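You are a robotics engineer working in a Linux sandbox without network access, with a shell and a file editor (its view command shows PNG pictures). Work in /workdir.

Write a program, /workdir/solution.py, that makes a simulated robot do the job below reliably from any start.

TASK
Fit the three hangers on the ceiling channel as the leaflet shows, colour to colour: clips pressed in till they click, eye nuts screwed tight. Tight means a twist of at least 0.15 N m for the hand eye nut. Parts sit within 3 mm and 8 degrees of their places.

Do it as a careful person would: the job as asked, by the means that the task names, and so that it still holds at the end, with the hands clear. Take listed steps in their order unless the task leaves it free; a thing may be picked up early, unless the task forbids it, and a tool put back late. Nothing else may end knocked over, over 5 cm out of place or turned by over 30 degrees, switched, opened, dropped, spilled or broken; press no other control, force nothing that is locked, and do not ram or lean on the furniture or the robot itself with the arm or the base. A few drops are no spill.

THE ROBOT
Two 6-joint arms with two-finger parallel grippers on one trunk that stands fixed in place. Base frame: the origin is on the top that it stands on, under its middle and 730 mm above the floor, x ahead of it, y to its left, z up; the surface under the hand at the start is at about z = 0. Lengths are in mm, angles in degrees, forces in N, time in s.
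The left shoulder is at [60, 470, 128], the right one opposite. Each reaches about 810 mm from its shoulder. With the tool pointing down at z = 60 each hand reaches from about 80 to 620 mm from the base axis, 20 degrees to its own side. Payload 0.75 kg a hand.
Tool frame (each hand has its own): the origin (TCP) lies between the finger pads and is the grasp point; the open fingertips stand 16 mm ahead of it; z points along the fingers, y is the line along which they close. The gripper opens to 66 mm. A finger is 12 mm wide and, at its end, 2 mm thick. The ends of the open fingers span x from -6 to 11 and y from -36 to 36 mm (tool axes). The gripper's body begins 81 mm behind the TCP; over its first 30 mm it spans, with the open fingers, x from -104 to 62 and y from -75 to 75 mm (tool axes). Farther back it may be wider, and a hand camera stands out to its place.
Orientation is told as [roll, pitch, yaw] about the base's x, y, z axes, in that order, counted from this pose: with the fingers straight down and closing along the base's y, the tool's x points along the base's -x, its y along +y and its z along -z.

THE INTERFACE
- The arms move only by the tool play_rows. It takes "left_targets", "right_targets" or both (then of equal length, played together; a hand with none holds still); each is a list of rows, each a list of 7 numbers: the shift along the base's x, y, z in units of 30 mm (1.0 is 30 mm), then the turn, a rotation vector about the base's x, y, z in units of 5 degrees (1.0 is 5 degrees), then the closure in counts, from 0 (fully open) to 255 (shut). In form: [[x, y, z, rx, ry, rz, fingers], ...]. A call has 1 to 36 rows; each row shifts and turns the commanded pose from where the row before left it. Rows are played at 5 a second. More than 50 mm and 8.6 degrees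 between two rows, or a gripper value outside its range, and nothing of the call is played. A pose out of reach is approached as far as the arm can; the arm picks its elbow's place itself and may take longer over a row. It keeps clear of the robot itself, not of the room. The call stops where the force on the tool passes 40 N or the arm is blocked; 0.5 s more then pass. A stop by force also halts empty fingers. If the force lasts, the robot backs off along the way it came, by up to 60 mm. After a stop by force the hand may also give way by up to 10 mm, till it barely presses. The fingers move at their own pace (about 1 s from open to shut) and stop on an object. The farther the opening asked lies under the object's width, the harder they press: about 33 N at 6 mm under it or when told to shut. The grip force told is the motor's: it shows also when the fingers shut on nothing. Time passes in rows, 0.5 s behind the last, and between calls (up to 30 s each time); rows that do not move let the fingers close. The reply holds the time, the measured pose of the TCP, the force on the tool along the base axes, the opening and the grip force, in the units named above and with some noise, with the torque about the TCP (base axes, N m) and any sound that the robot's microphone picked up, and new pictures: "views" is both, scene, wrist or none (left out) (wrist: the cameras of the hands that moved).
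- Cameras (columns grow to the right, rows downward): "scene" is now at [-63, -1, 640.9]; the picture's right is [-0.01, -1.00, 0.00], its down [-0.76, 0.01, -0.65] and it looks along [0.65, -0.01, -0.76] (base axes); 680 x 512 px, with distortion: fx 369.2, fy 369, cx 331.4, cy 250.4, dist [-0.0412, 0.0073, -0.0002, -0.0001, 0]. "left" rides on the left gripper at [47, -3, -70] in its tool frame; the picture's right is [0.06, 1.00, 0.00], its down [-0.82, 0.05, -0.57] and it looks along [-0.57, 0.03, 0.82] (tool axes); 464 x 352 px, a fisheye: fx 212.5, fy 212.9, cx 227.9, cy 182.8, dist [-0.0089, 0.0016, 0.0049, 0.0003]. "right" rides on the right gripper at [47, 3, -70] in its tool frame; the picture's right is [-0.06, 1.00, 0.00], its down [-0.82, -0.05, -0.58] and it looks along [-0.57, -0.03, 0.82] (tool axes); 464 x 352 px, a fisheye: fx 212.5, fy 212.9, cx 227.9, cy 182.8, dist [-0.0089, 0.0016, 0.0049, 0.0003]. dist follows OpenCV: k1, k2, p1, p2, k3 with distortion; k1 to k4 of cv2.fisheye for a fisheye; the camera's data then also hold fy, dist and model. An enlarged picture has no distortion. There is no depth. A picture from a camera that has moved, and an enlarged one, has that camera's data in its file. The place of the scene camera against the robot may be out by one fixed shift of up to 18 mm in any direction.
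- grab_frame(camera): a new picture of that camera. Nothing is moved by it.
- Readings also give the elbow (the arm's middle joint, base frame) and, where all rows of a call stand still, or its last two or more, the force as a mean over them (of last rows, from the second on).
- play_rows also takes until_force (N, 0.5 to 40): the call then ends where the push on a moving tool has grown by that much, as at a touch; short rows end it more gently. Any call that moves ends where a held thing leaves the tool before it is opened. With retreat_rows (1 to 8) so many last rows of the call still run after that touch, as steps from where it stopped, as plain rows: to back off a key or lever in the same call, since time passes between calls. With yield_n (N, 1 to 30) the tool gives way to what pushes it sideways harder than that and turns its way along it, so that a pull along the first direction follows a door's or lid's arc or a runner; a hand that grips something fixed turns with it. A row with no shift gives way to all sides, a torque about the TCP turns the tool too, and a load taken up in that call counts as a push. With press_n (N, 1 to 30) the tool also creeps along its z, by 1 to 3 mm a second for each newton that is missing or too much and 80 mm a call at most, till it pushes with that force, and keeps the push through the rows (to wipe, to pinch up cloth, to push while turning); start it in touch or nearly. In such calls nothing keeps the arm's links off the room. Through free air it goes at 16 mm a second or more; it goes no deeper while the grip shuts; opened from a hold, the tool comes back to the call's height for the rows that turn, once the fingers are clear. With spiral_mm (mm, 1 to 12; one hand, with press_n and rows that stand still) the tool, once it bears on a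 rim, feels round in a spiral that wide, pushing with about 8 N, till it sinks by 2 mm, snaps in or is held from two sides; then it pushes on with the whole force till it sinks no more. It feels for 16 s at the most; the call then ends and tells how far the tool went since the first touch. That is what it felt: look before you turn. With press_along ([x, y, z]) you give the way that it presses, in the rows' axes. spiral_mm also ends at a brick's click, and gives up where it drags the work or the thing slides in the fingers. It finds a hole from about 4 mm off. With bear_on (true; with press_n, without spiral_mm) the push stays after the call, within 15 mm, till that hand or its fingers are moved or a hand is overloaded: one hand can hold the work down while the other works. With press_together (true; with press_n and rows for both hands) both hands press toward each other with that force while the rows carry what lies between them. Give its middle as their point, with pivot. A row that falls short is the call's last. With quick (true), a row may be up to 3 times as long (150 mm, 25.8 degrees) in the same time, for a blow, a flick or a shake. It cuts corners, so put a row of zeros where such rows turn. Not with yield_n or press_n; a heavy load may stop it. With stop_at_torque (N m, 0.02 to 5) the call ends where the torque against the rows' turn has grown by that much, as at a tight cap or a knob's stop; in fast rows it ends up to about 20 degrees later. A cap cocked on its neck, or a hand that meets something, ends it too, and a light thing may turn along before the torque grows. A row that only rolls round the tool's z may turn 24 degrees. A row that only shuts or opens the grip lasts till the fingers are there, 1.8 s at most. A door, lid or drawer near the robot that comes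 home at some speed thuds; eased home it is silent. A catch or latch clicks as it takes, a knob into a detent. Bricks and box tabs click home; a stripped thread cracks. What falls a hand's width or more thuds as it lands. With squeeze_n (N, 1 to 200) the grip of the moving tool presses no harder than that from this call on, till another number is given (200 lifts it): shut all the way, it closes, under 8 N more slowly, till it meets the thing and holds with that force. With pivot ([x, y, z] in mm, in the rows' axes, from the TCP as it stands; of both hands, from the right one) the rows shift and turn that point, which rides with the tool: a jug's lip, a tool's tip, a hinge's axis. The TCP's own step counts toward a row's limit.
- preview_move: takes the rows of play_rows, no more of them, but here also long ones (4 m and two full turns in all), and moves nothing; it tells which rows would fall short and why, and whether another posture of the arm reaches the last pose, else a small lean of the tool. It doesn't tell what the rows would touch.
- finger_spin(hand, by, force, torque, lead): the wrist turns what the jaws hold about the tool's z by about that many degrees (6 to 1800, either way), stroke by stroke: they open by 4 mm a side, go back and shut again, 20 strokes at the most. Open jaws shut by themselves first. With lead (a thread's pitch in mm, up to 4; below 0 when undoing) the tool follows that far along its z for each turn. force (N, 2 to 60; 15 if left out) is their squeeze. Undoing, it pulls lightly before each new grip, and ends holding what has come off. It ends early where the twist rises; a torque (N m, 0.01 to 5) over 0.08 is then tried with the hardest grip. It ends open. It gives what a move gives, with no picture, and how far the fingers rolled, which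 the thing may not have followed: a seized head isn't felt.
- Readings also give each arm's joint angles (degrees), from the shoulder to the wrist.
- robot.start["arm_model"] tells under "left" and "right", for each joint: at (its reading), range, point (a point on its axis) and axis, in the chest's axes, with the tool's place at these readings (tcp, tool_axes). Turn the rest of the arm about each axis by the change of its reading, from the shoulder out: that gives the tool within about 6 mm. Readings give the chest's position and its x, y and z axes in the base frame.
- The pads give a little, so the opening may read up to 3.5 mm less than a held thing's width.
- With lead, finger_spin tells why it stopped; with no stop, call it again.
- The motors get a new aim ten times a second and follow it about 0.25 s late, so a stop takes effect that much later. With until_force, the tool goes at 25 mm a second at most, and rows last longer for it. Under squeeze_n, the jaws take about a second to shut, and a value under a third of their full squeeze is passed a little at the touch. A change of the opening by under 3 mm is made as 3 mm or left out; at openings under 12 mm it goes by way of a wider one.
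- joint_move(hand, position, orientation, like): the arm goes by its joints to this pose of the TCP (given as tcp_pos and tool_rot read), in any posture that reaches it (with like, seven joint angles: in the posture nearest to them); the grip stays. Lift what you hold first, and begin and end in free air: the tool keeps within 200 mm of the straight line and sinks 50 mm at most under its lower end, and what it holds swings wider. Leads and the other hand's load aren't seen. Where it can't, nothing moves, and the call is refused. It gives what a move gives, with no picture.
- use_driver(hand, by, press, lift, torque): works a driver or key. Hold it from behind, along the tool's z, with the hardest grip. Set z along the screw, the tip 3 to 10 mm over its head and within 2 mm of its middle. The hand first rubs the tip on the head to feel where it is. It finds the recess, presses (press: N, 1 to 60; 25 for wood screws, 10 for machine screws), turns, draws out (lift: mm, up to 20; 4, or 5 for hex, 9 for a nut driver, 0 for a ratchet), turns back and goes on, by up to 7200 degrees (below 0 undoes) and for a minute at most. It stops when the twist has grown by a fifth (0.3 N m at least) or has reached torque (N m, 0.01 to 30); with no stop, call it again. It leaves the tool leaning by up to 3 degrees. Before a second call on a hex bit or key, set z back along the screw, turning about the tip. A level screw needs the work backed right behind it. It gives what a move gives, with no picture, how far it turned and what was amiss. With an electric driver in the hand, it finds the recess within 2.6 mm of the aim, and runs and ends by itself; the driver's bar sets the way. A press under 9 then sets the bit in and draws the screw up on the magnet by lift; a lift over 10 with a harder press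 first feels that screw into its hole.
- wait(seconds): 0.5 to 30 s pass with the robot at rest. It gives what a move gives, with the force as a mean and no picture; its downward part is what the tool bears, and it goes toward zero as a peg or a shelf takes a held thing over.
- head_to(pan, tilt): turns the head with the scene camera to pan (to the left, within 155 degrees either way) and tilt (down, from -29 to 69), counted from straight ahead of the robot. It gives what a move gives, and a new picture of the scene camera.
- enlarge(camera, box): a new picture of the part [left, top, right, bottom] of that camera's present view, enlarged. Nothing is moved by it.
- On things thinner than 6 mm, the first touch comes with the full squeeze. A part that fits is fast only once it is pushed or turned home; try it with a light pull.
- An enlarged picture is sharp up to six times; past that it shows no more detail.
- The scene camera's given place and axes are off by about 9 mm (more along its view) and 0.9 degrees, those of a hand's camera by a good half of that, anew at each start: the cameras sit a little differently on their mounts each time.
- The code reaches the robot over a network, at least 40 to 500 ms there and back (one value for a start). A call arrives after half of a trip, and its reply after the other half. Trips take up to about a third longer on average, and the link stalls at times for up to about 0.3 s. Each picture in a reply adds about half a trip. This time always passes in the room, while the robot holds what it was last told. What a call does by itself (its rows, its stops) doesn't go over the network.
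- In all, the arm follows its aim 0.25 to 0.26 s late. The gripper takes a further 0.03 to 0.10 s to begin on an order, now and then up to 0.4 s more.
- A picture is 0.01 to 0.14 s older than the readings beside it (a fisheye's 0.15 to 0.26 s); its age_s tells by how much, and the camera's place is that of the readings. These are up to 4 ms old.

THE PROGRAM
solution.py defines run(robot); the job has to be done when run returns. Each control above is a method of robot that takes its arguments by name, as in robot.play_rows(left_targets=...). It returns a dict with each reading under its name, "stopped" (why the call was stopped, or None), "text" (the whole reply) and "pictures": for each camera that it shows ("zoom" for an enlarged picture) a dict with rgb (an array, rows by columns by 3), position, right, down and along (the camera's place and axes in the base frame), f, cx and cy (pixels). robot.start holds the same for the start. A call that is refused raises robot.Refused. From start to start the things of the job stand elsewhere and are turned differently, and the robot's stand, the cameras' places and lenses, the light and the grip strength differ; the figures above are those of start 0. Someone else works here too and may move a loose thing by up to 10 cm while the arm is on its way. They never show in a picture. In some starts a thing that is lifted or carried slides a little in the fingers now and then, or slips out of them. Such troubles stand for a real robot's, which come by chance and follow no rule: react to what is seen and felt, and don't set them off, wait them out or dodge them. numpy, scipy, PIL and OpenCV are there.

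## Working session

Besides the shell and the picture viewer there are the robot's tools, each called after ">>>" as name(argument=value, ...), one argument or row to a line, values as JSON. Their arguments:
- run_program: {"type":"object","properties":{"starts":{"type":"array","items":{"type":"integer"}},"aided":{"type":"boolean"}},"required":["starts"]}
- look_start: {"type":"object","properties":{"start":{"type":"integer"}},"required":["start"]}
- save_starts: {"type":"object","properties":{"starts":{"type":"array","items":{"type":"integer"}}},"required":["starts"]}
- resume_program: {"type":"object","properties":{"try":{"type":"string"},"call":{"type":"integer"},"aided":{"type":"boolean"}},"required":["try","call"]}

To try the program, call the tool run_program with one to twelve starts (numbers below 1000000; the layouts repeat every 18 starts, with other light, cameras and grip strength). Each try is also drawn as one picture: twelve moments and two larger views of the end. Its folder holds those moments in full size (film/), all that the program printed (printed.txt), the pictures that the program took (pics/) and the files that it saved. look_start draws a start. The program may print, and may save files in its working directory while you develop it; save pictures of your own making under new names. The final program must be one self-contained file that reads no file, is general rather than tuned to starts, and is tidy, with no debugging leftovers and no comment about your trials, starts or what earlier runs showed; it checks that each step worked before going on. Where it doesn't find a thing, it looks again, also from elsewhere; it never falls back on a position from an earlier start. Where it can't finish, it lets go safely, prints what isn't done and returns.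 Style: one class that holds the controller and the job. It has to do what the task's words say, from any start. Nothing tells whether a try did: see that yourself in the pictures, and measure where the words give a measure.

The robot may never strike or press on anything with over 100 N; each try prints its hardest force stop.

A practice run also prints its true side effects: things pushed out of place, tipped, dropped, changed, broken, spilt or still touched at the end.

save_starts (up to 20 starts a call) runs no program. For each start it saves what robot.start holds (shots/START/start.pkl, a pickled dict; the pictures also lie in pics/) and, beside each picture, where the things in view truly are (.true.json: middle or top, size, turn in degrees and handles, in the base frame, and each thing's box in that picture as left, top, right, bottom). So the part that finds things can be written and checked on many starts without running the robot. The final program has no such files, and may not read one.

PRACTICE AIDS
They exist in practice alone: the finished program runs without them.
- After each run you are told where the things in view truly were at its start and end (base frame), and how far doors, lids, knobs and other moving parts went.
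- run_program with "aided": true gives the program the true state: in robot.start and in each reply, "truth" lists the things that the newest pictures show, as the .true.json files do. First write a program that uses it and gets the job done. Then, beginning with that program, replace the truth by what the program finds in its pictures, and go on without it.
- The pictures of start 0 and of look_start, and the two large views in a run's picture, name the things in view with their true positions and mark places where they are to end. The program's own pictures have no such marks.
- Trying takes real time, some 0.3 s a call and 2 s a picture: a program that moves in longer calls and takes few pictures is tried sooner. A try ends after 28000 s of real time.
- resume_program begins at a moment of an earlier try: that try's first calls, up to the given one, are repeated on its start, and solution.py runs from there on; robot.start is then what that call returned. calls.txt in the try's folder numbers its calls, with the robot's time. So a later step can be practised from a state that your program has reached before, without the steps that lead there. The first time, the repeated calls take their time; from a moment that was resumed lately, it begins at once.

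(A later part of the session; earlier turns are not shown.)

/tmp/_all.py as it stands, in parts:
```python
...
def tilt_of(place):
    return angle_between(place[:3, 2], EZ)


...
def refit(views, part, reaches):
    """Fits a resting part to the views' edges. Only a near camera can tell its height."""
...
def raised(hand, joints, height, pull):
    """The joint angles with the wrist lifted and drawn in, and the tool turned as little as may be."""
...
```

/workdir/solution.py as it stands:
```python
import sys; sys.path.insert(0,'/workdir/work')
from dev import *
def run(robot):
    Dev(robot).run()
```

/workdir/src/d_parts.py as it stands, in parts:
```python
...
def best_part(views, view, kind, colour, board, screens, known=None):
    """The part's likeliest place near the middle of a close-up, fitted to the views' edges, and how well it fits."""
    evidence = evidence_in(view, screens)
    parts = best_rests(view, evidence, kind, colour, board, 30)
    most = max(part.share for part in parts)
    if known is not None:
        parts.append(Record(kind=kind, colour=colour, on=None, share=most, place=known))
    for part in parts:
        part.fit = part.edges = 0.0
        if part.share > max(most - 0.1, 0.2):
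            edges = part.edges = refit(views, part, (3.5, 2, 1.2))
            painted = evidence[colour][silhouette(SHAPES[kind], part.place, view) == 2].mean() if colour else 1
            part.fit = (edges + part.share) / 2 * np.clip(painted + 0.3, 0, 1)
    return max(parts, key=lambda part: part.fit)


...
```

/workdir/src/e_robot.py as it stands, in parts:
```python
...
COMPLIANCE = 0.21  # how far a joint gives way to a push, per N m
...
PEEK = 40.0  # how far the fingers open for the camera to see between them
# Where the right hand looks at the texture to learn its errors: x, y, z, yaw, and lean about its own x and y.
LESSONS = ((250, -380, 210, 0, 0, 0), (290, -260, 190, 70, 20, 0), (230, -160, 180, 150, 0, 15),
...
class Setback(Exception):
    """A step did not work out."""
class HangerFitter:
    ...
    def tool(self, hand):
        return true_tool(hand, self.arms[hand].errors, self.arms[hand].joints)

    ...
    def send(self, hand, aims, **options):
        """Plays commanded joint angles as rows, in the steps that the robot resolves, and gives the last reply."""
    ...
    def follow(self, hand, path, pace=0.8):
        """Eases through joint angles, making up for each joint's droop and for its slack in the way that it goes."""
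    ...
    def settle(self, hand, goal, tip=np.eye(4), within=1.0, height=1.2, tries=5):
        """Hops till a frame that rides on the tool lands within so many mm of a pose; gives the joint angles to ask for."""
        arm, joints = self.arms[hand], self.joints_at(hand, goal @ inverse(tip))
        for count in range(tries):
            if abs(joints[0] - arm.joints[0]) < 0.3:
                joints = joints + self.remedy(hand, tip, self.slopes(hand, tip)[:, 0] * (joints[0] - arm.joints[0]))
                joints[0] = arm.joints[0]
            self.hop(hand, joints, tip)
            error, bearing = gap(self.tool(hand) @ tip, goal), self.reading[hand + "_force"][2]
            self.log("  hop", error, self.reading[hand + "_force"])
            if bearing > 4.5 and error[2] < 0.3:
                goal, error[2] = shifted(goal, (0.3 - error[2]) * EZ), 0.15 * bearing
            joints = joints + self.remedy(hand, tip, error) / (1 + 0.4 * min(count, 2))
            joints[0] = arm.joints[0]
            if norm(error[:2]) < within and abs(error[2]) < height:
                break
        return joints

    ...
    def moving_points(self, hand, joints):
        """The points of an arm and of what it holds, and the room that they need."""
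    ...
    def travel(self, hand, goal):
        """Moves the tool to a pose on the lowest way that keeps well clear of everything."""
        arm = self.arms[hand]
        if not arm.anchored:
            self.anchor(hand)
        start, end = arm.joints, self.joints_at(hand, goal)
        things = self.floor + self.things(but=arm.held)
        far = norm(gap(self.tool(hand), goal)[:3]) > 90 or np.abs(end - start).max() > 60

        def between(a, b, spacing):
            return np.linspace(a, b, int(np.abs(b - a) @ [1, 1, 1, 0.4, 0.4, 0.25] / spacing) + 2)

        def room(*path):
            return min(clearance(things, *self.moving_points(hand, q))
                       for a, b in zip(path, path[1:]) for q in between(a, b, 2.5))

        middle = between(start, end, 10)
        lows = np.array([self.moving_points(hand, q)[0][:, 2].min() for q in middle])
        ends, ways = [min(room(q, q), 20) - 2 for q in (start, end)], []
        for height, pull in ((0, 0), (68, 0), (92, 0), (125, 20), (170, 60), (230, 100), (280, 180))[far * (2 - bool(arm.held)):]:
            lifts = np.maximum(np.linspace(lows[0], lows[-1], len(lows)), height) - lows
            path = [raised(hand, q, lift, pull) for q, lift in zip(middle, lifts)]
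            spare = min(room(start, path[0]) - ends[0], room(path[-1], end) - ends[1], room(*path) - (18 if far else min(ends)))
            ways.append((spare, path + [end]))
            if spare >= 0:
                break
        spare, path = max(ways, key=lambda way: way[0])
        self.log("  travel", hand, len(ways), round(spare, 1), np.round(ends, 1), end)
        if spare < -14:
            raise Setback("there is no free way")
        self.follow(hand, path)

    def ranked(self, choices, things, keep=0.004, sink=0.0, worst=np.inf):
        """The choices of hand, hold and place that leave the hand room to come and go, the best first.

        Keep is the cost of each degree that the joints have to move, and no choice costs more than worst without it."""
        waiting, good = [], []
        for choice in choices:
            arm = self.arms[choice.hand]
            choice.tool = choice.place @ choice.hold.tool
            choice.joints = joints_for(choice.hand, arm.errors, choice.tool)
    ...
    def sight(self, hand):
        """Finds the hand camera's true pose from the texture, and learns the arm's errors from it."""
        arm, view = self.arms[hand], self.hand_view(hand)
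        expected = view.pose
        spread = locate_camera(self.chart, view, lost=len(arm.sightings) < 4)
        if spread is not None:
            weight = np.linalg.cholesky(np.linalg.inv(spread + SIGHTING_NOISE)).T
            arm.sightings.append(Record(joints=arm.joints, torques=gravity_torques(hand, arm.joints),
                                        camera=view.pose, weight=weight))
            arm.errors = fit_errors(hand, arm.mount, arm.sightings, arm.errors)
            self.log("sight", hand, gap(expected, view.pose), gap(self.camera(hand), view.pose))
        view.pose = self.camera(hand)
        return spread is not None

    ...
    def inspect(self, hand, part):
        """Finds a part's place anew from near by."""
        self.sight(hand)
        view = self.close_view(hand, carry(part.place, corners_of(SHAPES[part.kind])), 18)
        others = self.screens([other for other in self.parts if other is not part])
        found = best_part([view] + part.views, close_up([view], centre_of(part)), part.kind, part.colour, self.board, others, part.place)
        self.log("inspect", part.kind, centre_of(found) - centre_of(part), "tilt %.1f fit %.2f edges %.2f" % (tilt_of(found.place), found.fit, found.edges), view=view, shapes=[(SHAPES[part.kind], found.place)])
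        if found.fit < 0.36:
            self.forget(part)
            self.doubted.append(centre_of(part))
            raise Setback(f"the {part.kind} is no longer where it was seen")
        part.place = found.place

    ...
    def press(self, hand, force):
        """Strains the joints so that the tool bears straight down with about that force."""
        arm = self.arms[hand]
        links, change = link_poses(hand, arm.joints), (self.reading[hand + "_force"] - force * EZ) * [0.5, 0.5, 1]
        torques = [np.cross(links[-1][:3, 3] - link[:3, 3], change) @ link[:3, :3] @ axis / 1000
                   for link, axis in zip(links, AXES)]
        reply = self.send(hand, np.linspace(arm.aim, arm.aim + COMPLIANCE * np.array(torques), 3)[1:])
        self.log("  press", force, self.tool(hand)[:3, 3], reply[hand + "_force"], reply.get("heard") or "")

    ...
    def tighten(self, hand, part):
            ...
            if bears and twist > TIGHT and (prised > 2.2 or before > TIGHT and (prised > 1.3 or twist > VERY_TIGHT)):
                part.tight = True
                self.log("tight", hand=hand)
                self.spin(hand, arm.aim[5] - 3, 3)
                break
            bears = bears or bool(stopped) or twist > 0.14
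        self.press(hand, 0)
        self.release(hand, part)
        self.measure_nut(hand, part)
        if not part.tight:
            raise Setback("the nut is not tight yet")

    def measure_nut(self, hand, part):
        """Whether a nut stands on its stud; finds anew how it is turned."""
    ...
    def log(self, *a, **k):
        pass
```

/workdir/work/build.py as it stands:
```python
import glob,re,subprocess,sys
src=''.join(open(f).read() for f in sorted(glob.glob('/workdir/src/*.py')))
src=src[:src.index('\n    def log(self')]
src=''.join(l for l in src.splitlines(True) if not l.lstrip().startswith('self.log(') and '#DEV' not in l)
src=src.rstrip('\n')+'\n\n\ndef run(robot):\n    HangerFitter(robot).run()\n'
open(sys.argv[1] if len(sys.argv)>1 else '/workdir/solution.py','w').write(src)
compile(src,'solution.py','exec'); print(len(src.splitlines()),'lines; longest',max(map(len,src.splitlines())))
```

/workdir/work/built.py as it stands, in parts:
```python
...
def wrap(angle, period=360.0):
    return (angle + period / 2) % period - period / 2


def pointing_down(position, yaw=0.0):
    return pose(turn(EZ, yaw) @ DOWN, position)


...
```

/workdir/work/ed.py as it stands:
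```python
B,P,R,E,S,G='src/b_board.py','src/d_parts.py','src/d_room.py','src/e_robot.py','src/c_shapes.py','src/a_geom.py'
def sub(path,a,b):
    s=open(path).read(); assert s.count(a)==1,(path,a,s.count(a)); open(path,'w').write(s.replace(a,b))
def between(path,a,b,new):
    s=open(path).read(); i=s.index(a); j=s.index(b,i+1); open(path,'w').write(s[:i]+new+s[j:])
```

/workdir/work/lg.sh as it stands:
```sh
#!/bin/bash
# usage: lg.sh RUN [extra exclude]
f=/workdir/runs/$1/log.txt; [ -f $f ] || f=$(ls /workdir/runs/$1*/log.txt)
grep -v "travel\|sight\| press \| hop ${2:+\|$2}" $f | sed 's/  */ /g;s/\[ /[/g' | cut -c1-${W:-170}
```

```bash
cd /workdir; W=200 bash work/lg.sh 037_start31 "twist" | sed 's/damper [a-z]* \[[^;]*;//g;s/nut None \[[^;]*;//g' | awk '/DONE clip red/{p=1} p' | cut -c1-175 | head -50
```

```text
 150 354.7 DONE clip red @604
 150 354.7 plan clip green stage 0 left 0.0 0.0 [-76. 13. 115. 2. 52. -60.] [-65. 35. 74. 2. 71. -62.] [269. 12. 16.] w 40 
 157 372.2 inspect clip [0.68 0.63 -1.24] tilt 0.8 fit 0.62 edges 0.63 o008
 157 372.2 plan clip green stage 0 left 0.0 0.0 [-76. 13. 115. 1. 52. -59.] [-65. 36. 74. 2. 71. -62.] [269. 12. 16.] w 40 
 164 383.4 closed 38.9 30.6 [-0.03 0.07 0.21 0.07 -0.09 0.08] 
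 166 388.5 STOPPED stopped in row 11 (left hand): the held thing left the tool; the commanded pose is now the measured one [0.1, -0.9, 0.0] [-0.02, -0.05, -0.02] 
 166 388.5 SETBACK clip green the clip has slipped out of the fingers 
 175 397.2 scan    clip blue [299. 318.] 0 0.61; clip green [282. 20.] 80 0.35; nut None [439. -428.] 94 0.
 175 397.2 plan clip blue stage 1 left 0.0 5.1 [-32. -0. 129. 2. 51. 61.] [-79. 18. 106. 2. 56. 14.] [129. 77. -0.] w 38 
 180 436.0 inspect clip [0.37 -0.57 0.9 ] tilt 0.5 fit 0.65 edges 0.64 o009
 180 436.0 plan clip blue stage 1 left 0.0 5.1 [-31. 0. 129. 2. 52. 63.] [-79. 18. 106. 2. 56. 104.] [129. 77. -0.] w 38 
 187 447.2 closed 35.7 31.4 [0.24 -0.11 1.18 -0.25 -0.2 0.06] 
 191 455.8 grip clip [0.3 0.24 0.03 0.15 -0.02 -0.69] 0.84 o010
 195 461.5 set down [-1.79 2.83 -0.36 0.65 0.38 0.06] 
 197 464.7 plan clip blue stage 0 right 0.3 0.0 [82. 49. 53. 0. 77. -7.] [60. 23. 96. -0. 61. 61.] [269. -99. 16.] w 40 
 204 484.1 inspect clip [-0.55 -1.28 1.51] tilt 0.2 fit 0.77 edges 0.90 o011
 204 484.1 plan clip blue stage 0 right 0.3 0.0 [83. 49. 53. -0. 78. -8.] [60. 23. 96. -0. 61. 61.] [269. -99. 16.] w 40 
 213 500.1 closed 38.9 31.0 [-0.71 -0.37 -0.49 0.01 0.11 -0.01] 
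 217 508.2 grip clip [-0.91 0.38 0.22 -0.04 -0.57 -0.02] 0.89 o012
 218 508.2 hanger 0 [0.34 0.58 0.25 -0.02 -0.26 0.17] 0.73 o013
 221 516.3 attempt [0. 0. 0.] [0.43 -1.39 -15.18 -0.11 -0.01 0.04] [-0.9, -1.0, 1.3] 
 223 518.3 height -8.4 
 224 519.7 down [0.03 -0.02 2.89 -0.08 0.42 0.45] 
 228 523.7 clicked 22 [-0.21 -0.37 1.67 0.01 0.31 0.45] 
 232 529.5 DONE clip blue @832
 232 529.5 plan clip green stage 1 left 1.5 3.1 [-56. 49. 53. -19. 98. -52.] [-38. 25. 111. -46. 77. 141.] [213. 147. 15.] w 40 
 238 544.4 inspect clip [0.37 0.48 0.27] tilt 78.9 fit 0.27 edges 0.41 o014
 238 544.4 SETBACK clip green the clip is no longer where it was seen 
 246 553.5 scan    clip green [281. 20.] 74 0.32;  nut None [331. -518.] 88 0
 246 553.5 plan clip green stage 1 left 1.0 2.5 [-55. 50. 52. -20. 99. 128.] [-79. 33. 92. 30. 93. 35.] [213. 147. 15.] w 40 
 252 593.6 inspect clip [-12.92 -0.8 0.05] tilt 82.3 fit 0.35 edges 0.33 o015
 252 593.6 SETBACK clip green the clip is no longer where it was seen 
 261 606.3 scan      nut None [175. -152.] 104 
 268 639.2 search right 290 -420 [('clip', 'green')] o016
 274 645.3 search right 270 -230 [('clip', 'green')] o017
 280 651.4 search right 230 -100 [('clip', 'green')] o018
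 286 659.5 search right 300 -250 [('clip', 'green')] o019
 293 672.8 search right 330 -400 [('clip', 'green')] o020
 300 687.7 search right 200 -200 [('clip', 'green')] o021
 308 702.8 search left 290 -420 [('clip', 'green')] o022
 314 709.0 search left 270 -230 [('clip', 'green')] o023
 320 715.3 search left 230 -100 [('clip', 'green')] o024
 326 723.8 search left 300 -250 [('clip', 'green')] o025
 333 737.0 search left 330 -400 [('clip', 'green')] o026
 340 751.8 search left 200 -200 [('clip', 'green')] o027
 340 751.8 SETBACK clip green no clip is to be seen where a hand can take it 
 348 762.0 scan      nut None [175. -152.] 104 
 355 795.7 search right 290 -420 [('clip', 'green')] o028
 361 801.9 search right 270 -230 [('clip', 'green')] o029
 367 808.1 search right 230 -100 [('clip', 'green')] o030
```

```bash
cd /workdir; W=200 bash work/lg.sh 037_start32 "twist\|attempt\|height" | awk '/DONE nut green/{p=1} p' | cut -c1-175 | head -50
```

```text
 528 1148.4 DONE nut green @1811
 528 1148.4 plan nut None shove 3 right 14.0 [30. -2. 137. -3. 71. 1.] [-30. 30. 0.] [189. -398. 16.] 
 528 1148.4 plan nut blue stage 1 right 1.2 3.3 [3. 17. 115. 46. 50. 74.] [57. 38. 87. -56. 93. 133.] [403. -241. 15.] w 6 
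 534 1162.2 inspect nut [-1.44 -0.1 0.96] tilt 97.7 fit 0.47 edges 0.46 o039
 534 1162.2 plan nut blue stage 1 right 1.2 3.3 [3. 17. 115. 46. 49. 74.] [4. 23. 116. 69. 70. -134.] [403. -276. 15.] w 6 
 542 1179.2 closed 4.3 33.2 [1.08 -0.07 -0.65 0.36 -0.4 0.13] 
 547 1192.2 grip nut [-3.34 0.37 4.61 -0.11 -0.05 0.21] 0.67 o040
 553 1202.9 set down [-2.78 -1.15 -2.81 -0.06 0.86 -0.43] 
 555 1206.6 plan nut blue stage 0 right 0.0 2.1 [30. 16. 97. -2. 69. -149.] [60. 17. 84. -2. 79. -160.] [263. -100. 65.] w 6 
 560 1215.9 inspect nut [1.46 -2.62 4.18] tilt 0.2 fit 0.62 edges 0.68 o041
 560 1215.9 plan nut blue stage 0 right 0.0 2.1 [30. 16. 97. -2. 69. -148.] [60. 17. 84. -2. 79. -160.] [263. -100. 65.] w 6 
 567 1229.6 closed 4.6 32.3 [0.5 0.26 0.22 0.04 0.01 -0.06] 
 571 1236.4 grip nut [22.47 0.72 11.93 -0.53 12. -0.28] 0.56 o042
 571 1236.4 SETBACK nut blue the nut sits askew in the fingers 
 581 1255.8 set down [-2.17 -8.13 4.06 -2.09 0.52 0. ] 
 592 1273.1 scan nut None [120. -109.] 0 0.61; nut None [166. -357.] 83 0.58; @2002
 592 1273.1 plan nut red stage 0 right 0.0 2.1 [79. 11. 108. -3. 63. 52.] [51. 1. 107. -2. 73. -160.] [262. -211. 65.] w 6 
 597 1312.2 inspect nut [0.19 0.5 2.7 ] tilt 0.2 fit 0.59 edges 0.59 o043
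 597 1312.2 plan nut red stage 0 right 0.0 2.1 [78. 11. 107. -2. 63. 49.] [51. 1. 107. -2. 73. -160.] [262. -211. 65.] w 6 
 604 1326.5 closed 4.8 33.1 [-0.21 0.43 -0. -0.04 0.07 -0.09] 
 609 1339.8 grip nut [0.42 0.33 0.49 -0.13 0.46 0. ] 0.65 o044
 610 1339.8 hanger 2 [0.38 -0.85 1.88 0.14 0.14 -0.25] 0.83 o045
 674 1482.5 STOPPED stopped in row 6 (right hand): the torque grew by the amount asked; the commanded pose is now the measured one [0.4, 1.3, -0.5] [-0.03, -0.01, -0.08] 
 680 1491.0 tight 
 685 1497.6 nut [0.24 -0.15 0.7 -0.15 -0.18 6.66] 0.69 [0.48 0.47 0.48 0.5 0.54 0.68 0.69 0.52 0.5 0.49 0.48 0.47] o046
 685 1497.6 DONE nut red @2370
 685 1497.6 plan nut None shove 3 right 14.0 [30. -2. 137. -3. 71. 1.] [-30. 30. 0.] [188. -398. 16.] 
 691 1509.3 inspect nut [-0.66 0.38 1.03] tilt 82.5 fit 0.51 edges 0.55 o047
 691 1509.3 plan nut None shove 3 right 13.7 [30. -2. 137. -2. 71. 1.] [-30. 30. 0.] [188. -397. 16.] 
 699 1532.4 shoved [-0.01 -0.38 -0.09 -0.34 0.31 -0.12] [1.8, 1.5, -0.2] 
 708 1540.8 scan nut None [155. -353.] 92 0.56; @2439
 708 1540.8 plan nut blue stage 1 right 0.0 1.6 [48. -5. 148. 47. 43. 63.] [107. 23. 122. -58. 80. 149.] [123. -171. 0.] w 6 
 708 1540.8 plan nut blue stage 2 right 8.8 11.0 [54. -16. 150. -6. 51. -39.] [76. -2. 135. -7. 51. -47.] [99. -209. 13.] w 6 
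 713 1572.7 inspect nut [-0.2 0.64 0.83] tilt 92.8 fit 0.40 edges 0.56 o048
 713 1572.7 plan nut blue stage 1 right 0.0 1.6 [48. -5. 148. 47. 43. 63.] [107. 23. 122. -58. 81. 149.] [123. -171. 0.] w 6 
 713 1572.7 plan nut blue stage 2 right 8.2 10.4 [54. -17. 150. -6. 51. -39.] [75. -2. 135. -7. 51. -47.] [99. -209. 13.] w 6 
 721 1591.5 closed 4.2 33.3 [0.19 -0.35 -0.42 -0.1 0.14 0.62] 
 723 1599.5 STOPPED stopped in row 22 (right hand): the held thing left the tool; the commanded pose is now the measured one [0.8, 1.2, 0.3] [-0.04, 0.0, -0.03] 
 723 1599.5 SETBACK nut blue the nut has slipped out of the fingers 
 731 1607.6 scan nut None [500. 9.] 102 0.40; @2535
 731 1607.6 plan nut None shove 3 right 30.8 [47. 45. 60. -11. 52. -158.] [0. 43. 0.] [495. -40. 16.] 
 737 1650.6 inspect nut [1.39 0.33 -1.4 ] tilt 101.5 fit 0.30 edges 0.30 o049
 737 1650.6 SETBACK nut blue the nut is no longer where it was seen 
 746 1667.9 scan nut None [500. 281.] 103 0.32; @2613
 746 1667.9 plan nut blue stage 1 right 1.2 2.7 [77. 40. 77. 1. 100. 6.] [113. 27. 120. -67. 81. 150.] [95. -136. 0.] w 6 
 746 1667.9 plan nut blue stage 2 left 4.4 8.9 [-31. 48. 60. 27. 96. -134.] [-77. 35. 85. -34. 33. 57.] [110. -137. 25.] w 14 
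 752 1704.4 inspect nut [0.15 -1.02 -0.1 ] tilt 103.9 fit 0.24 edges 0.22 o050
 752 1704.4 SETBACK nut blue the nut is no longer where it was seen 
 760 1716.4 scan nut None [500. 8.] 102 0.34; @2737
 760 1716.4 plan nut None shove 3 right 32.2 [47. 45. 60. -11. 52. -158.] [0. 43. 0.] [495. -41. 16.] 
```

```bash
cd /workdir; grep -h WALL runs/037_*/log.txt | cut -c1-60; ls -l --time-style=full-iso runs/037_start32/log.txt runs/037_start32/solution.py | cut -c30-; grep -n "^ 72[0-4] " runs/037_start32/log.txt | cut -c1-200; python3 - <<'EOF'
import cv2,numpy as np,glob
a=cv2.imread('/workdir/runs/037_start31/o014.jpg'); b=cv2.imread('/workdir/runs/037_start31/o015.jpg')
f=sorted(glob.glob('/workdir/runs/037_start32/film/*.png'))[-1]; c=cv2.imread(f); print(c.shape,a.shape)
cv2.imwrite('/workdir/work/a.png',np.hstack([cv2.resize(x,(int(x.shape[1]*400/x.shape[0]),400)) for x in (a,b,c)]))
EOF
```

```text
 882 1681.2 WALL 2605 cpu 208 rss 420 {'joint_move': (5, 4),
 749 1629.5 WALL 2513 cpu 145 rss 426 {'joint_move': (5, 5),
 785 1713.7 WALL 2728 cpu 184 rss 424 {'joint_move': (5, 4),
 798 1483.3 WALL 2356 cpu 129 rss 426 {'joint_move': (5, 4),
 813 1564.6 WALL 2365 cpu 172 rss 410 {'joint_move': (6, 4),
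 827 1764.4 WALL 2806 cpu 235 rss 426 {'joint_move': (8, 7),
 708 1485.8 WALL 2283 cpu 114 rss 423 {'joint_move': (5, 4),
 436  946.2 WALL 1348 cpu 294 rss 425 {'joint_move': (5, 3),
 821 1895.9 WALL 2948 cpu 336 rss 426 {'joint_move': (6, 5),
 687 1276.0 WALL 2059 cpu 135 rss 418 {'joint_move': (5, 4),
5 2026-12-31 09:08:53.838169240 +0000 runs/037_start32/log.txt
2 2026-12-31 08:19:44.784916508 +0000 runs/037_start32/solution.py
488: 721 1591.5 closed 4.2 33.3 [ 0.19 -0.35 -0.42 -0.1   0.14  0.62] 
489: 722 1593.8   travel right 6 -0.2 [13.4 18. ] [ 75.5   -7.82 131.83  -6.12  59.97 -48.12] 
490: 723 1599.5 STOPPED stopped in row 22 (right hand): the held thing left the tool; the commanded pose is now the measured one [0.8, 1.2, 0.3] [-0.04, 0.0, -0.03] 
491: 723 1599.5 SETBACK nut blue the nut has slipped out of the fingers 
492: 724 1600.5   travel right 1 12.0 [18 18] [-13.86 -22.   101.84  -2.26 101.62 -13.34] 
(400, 640, 3) (464, 464, 3)
```

View /workdir/work/a.png

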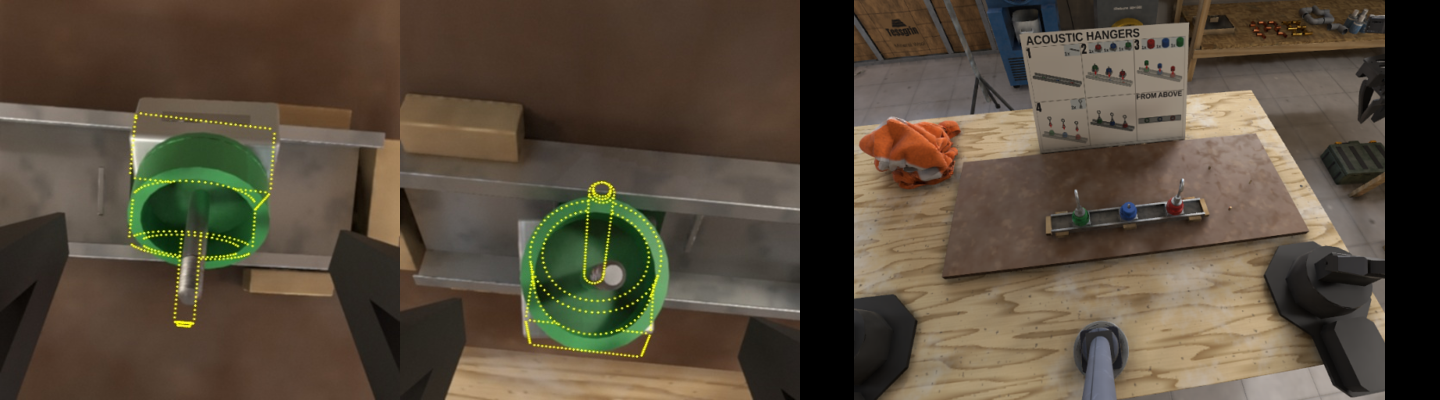

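```bash
cd /workdir; python3 - <<'EOF'
import sys; sys.path.insert(0,'work')
from ed import *
between(E,"        middle = between(start, end, 10)","    def ranked(",'''        middle = between(start, end, 10)
        lows = np.array([self.moving_points(hand, q)[0][:, 2].min() for q in middle])
        ends, ways = [min(room(q, q), 20) - 2 for q in (start, end)], []
        for height, pull in CRUISES[far * (2 - bool(arm.held)):]:
            lifts = np.maximum(np.linspace(lows[0], lows[-1], len(lows)), height) - lows
            path = [raised(hand, q, lift, pull) for q, lift in zip(middle, lifts)]
            spare = min(room(start, path[0]) - ends[0], room(path[-1], end) - ends[1], room(*path) - (18 if far else min(ends)))
            fall = 0.15 * max(height - 92, 0) * bool(arm.held)
            ways.append((spare > -14, min(spare, 0) - fall, path + [end]))
            if spare >= 0:
                break
        free, merit, path = max(ways, key=lambda way: way[:2])
        self.log("  travel", hand, len(ways), [round(w[1], 1) for w in ways], np.round(ends, 1), end, bool(arm.held))
        if not free:
            raise Setback("there is no free way")
        self.follow(hand, path)

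''')
sub(E,"free, merit, path","free, _, path")
sub(E,'''"""Moves the tool to a pose on the lowest way that keeps well clear of everything."""''','''"""Moves the tool to a pose on the lowest way that keeps well clear of everything; a load is carried low."""''')
sub(E,"# Where the right hand looks at the texture","# How high the hand may travel, and how far it is then drawn in.\nCRUISES = ((0, 0), (68, 0), (92, 0), (125, 20), (170, 60), (230, 100), (280, 180))\n# Where the right hand looks at the texture")
sub(E,'''        self.measure_nut(hand, part)
        if not part.tight:
            raise Setback("the nut is not tight yet")
''','''        part.tight = part.tight and self.measure_nut(hand, part)
        if not part.tight:
            raise Setback("the nut is not tight on its stud yet")
''')
sub(P,"part.fit = part.edges = 0.0","part.fit = 0.0")
sub(P,"edges = part.edges = refit(","edges = refit(")
sub(E,'''"tilt %.1f fit %.2f edges %.2f" % (tilt_of(found.place), found.fit, found.edges)''','''"tilt %.1f fit %.2f" % (tilt_of(found.place), found.fit)''')
sub(E,'''        reply = self.send(hand, np.linspace(arm.aim, arm.aim + COMPLIANCE * np.array(torques), 3)[1:])
        self.log("  press", force, self.tool(hand)[:3, 3], reply[hand + "_force"], reply.get("heard") or "")''','''        self.send(hand, np.linspace(arm.aim, arm.aim + COMPLIANCE * np.array(torques), 3)[1:])
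        self.log("  press", force, self.tool(hand)[:3, 3], self.reading[hand + "_force"], self.reading.get("heard") or "")''')
sub(E,"        expected = view.pose\n","        expected = view.pose  #DEV\n")
sub(E,'''            if bearing > 4.5''','''            if bearing > 4.5''')
EOF
python3 work/build.py; python3 - <<'EOF'
import ast
t=ast.parse(open('/workdir/solution.py').read())
for f in ast.walk(t):
    if isinstance(f,ast.FunctionDef):
        st={n.id for n in ast.walk(f) if isinstance(n,ast.Name) and isinstance(n.ctx,ast.Store)}|{a.arg for a in f.args.args}
        ld={n.id for n in ast.walk(f) if isinstance(n,ast.Name) and isinstance(n.ctx,ast.Load)}
        u=st-ld-{'_','self'}
        if u: print(f.name,u)
src=open('/workdir/solution.py').read(); import re
names=[n.name for n in ast.walk(t) if isinstance(n,ast.FunctionDef)]+[x.id for n in t.body if isinstance(n,ast.Assign) for x in ast.walk(n) if isinstance(x,ast.Name) and isinstance(x.ctx,ast.Store)]
print([n for n in names if len(re.findall(r'\b'+n+r'\b',src))<2])
EOF
grep -h "travel" runs/037_*/log.txt | awk '{print $5}' | sort | uniq -c; grep -B12 "does not get where" runs/037_start24/log.txt | cut -c1-170
```

```text
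2022 lines; longest 137
['wrap', '__init__']
    457 1
    116 2
     62 3
      6 4
      5 5
      5 6
 161  336.3 down [-0.26  0.45  2.62 -0.13  0.08  0.03] 
 162  337.4   press 8 [293.32 -86.87  41.46] [-0.5, 0.7, 9.3]  
 163  338.4   press 14 [293.5  -86.97  41.34] [0.9, 0.9, 13.0]  
 164  339.4   press 18 [293.49 -87.07  41.23] [0.2, 1.1, 16.8]  
 165  340.4   press 22 [293.49 -87.16  41.13] [-0.5, 1.0, 17.8] snap 
 165  340.4 clicked 22 [-0.    0.32  2.17  0.27  0.09 -0.36] 
 166  341.6   press 25 [293.19 -87.55  39.83] [-0.6, 1.6, 23.9]  
 167  342.6   press 0 [293.09 -87.45  40.03] [-1.6, -0.5, 3.4]  
 169  346.3 DONE clip blue @514
 169  346.3 plan clip red stage 1 left 0.0 3.1 [-56.  40.  73.   6. 101.   7.] [-70.  29. 102. -69.  33. 100.] [154. -49.  -0.] w 40 
 169  346.3   travel right 2 2.0 [ 9.4 18. ] [-20.94 -25.77 105.42   1.37  99.31 -24.11] 
 173  358.3   travel left 1 2.0 [18.  13.5] [-56.86  43.33  59.63   5.59 111.     7.97] 
 175  366.3 SETBACK clip red the arm does not get where it is sent 
```

```bash
cd /workdir; python3 - <<'EOF'
import sys; sys.path.insert(0,'work')
from ed import *
between(G,"def wrap(","def pointing_down(","")
EOF
python3 work/build.py; grep -n "wrap" solution.py work/*.py | head -3; cp solution.py work/built.py; grep -A8 "does not get where" runs/037_start24/log.txt | cut -c1-150
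```

```text
2018 lines; longest 137
work/built.py:76:def wrap(angle, period=360.0):
 175  366.3 SETBACK clip red the arm does not get where it is sent 
 178  371.2   travel left 1 12.0 [18 18] [ 20.24 -32.16 109.64  -0.46 100.22  16.56] 
 185  376.7 scan damper green [471.  67.] 0 0.74; damper red [ 412. -132.] 0 0.68; damper blue [ 498. -234.] 0 0.67; clip red [327. 145.] 81 0.61; nut
 185  376.7 plan clip red stage 1 left 1.5 3.5 [-56.  40.  73.   6. 101.   7.] [-65.  34.  92. -54.  59. 112.] [155. -14.  -0.] w 40 
 187  402.9   travel left 1 2.0 [18.  13.4] [-56.85  43.31  59.65   5.56 110.98   8.06] 
 189  408.4 sight left [ 0.06 -0.56  1.07  0.19 -0.18 -0.04] [ 0.06 -0.34  0.58  0.16 -0.12 -0.03] 
 190  408.4 inspect clip [ 0.26 -0.57 -0.77] tilt 81.1 fit 0.60 edges 0.61 o011
 190  408.4 plan clip red stage 1 left 1.5 3.5 [-57.  40.  74.   6. 100.   8.] [-65.  34.  92. -54.  59. 112.] [155. -14.  -0.] w 40 
 195  417.8   hop [ 0.33 -0.05 -0.14  0.14  0.21  0.07] [0.4, -1.4, 1.1] 
```

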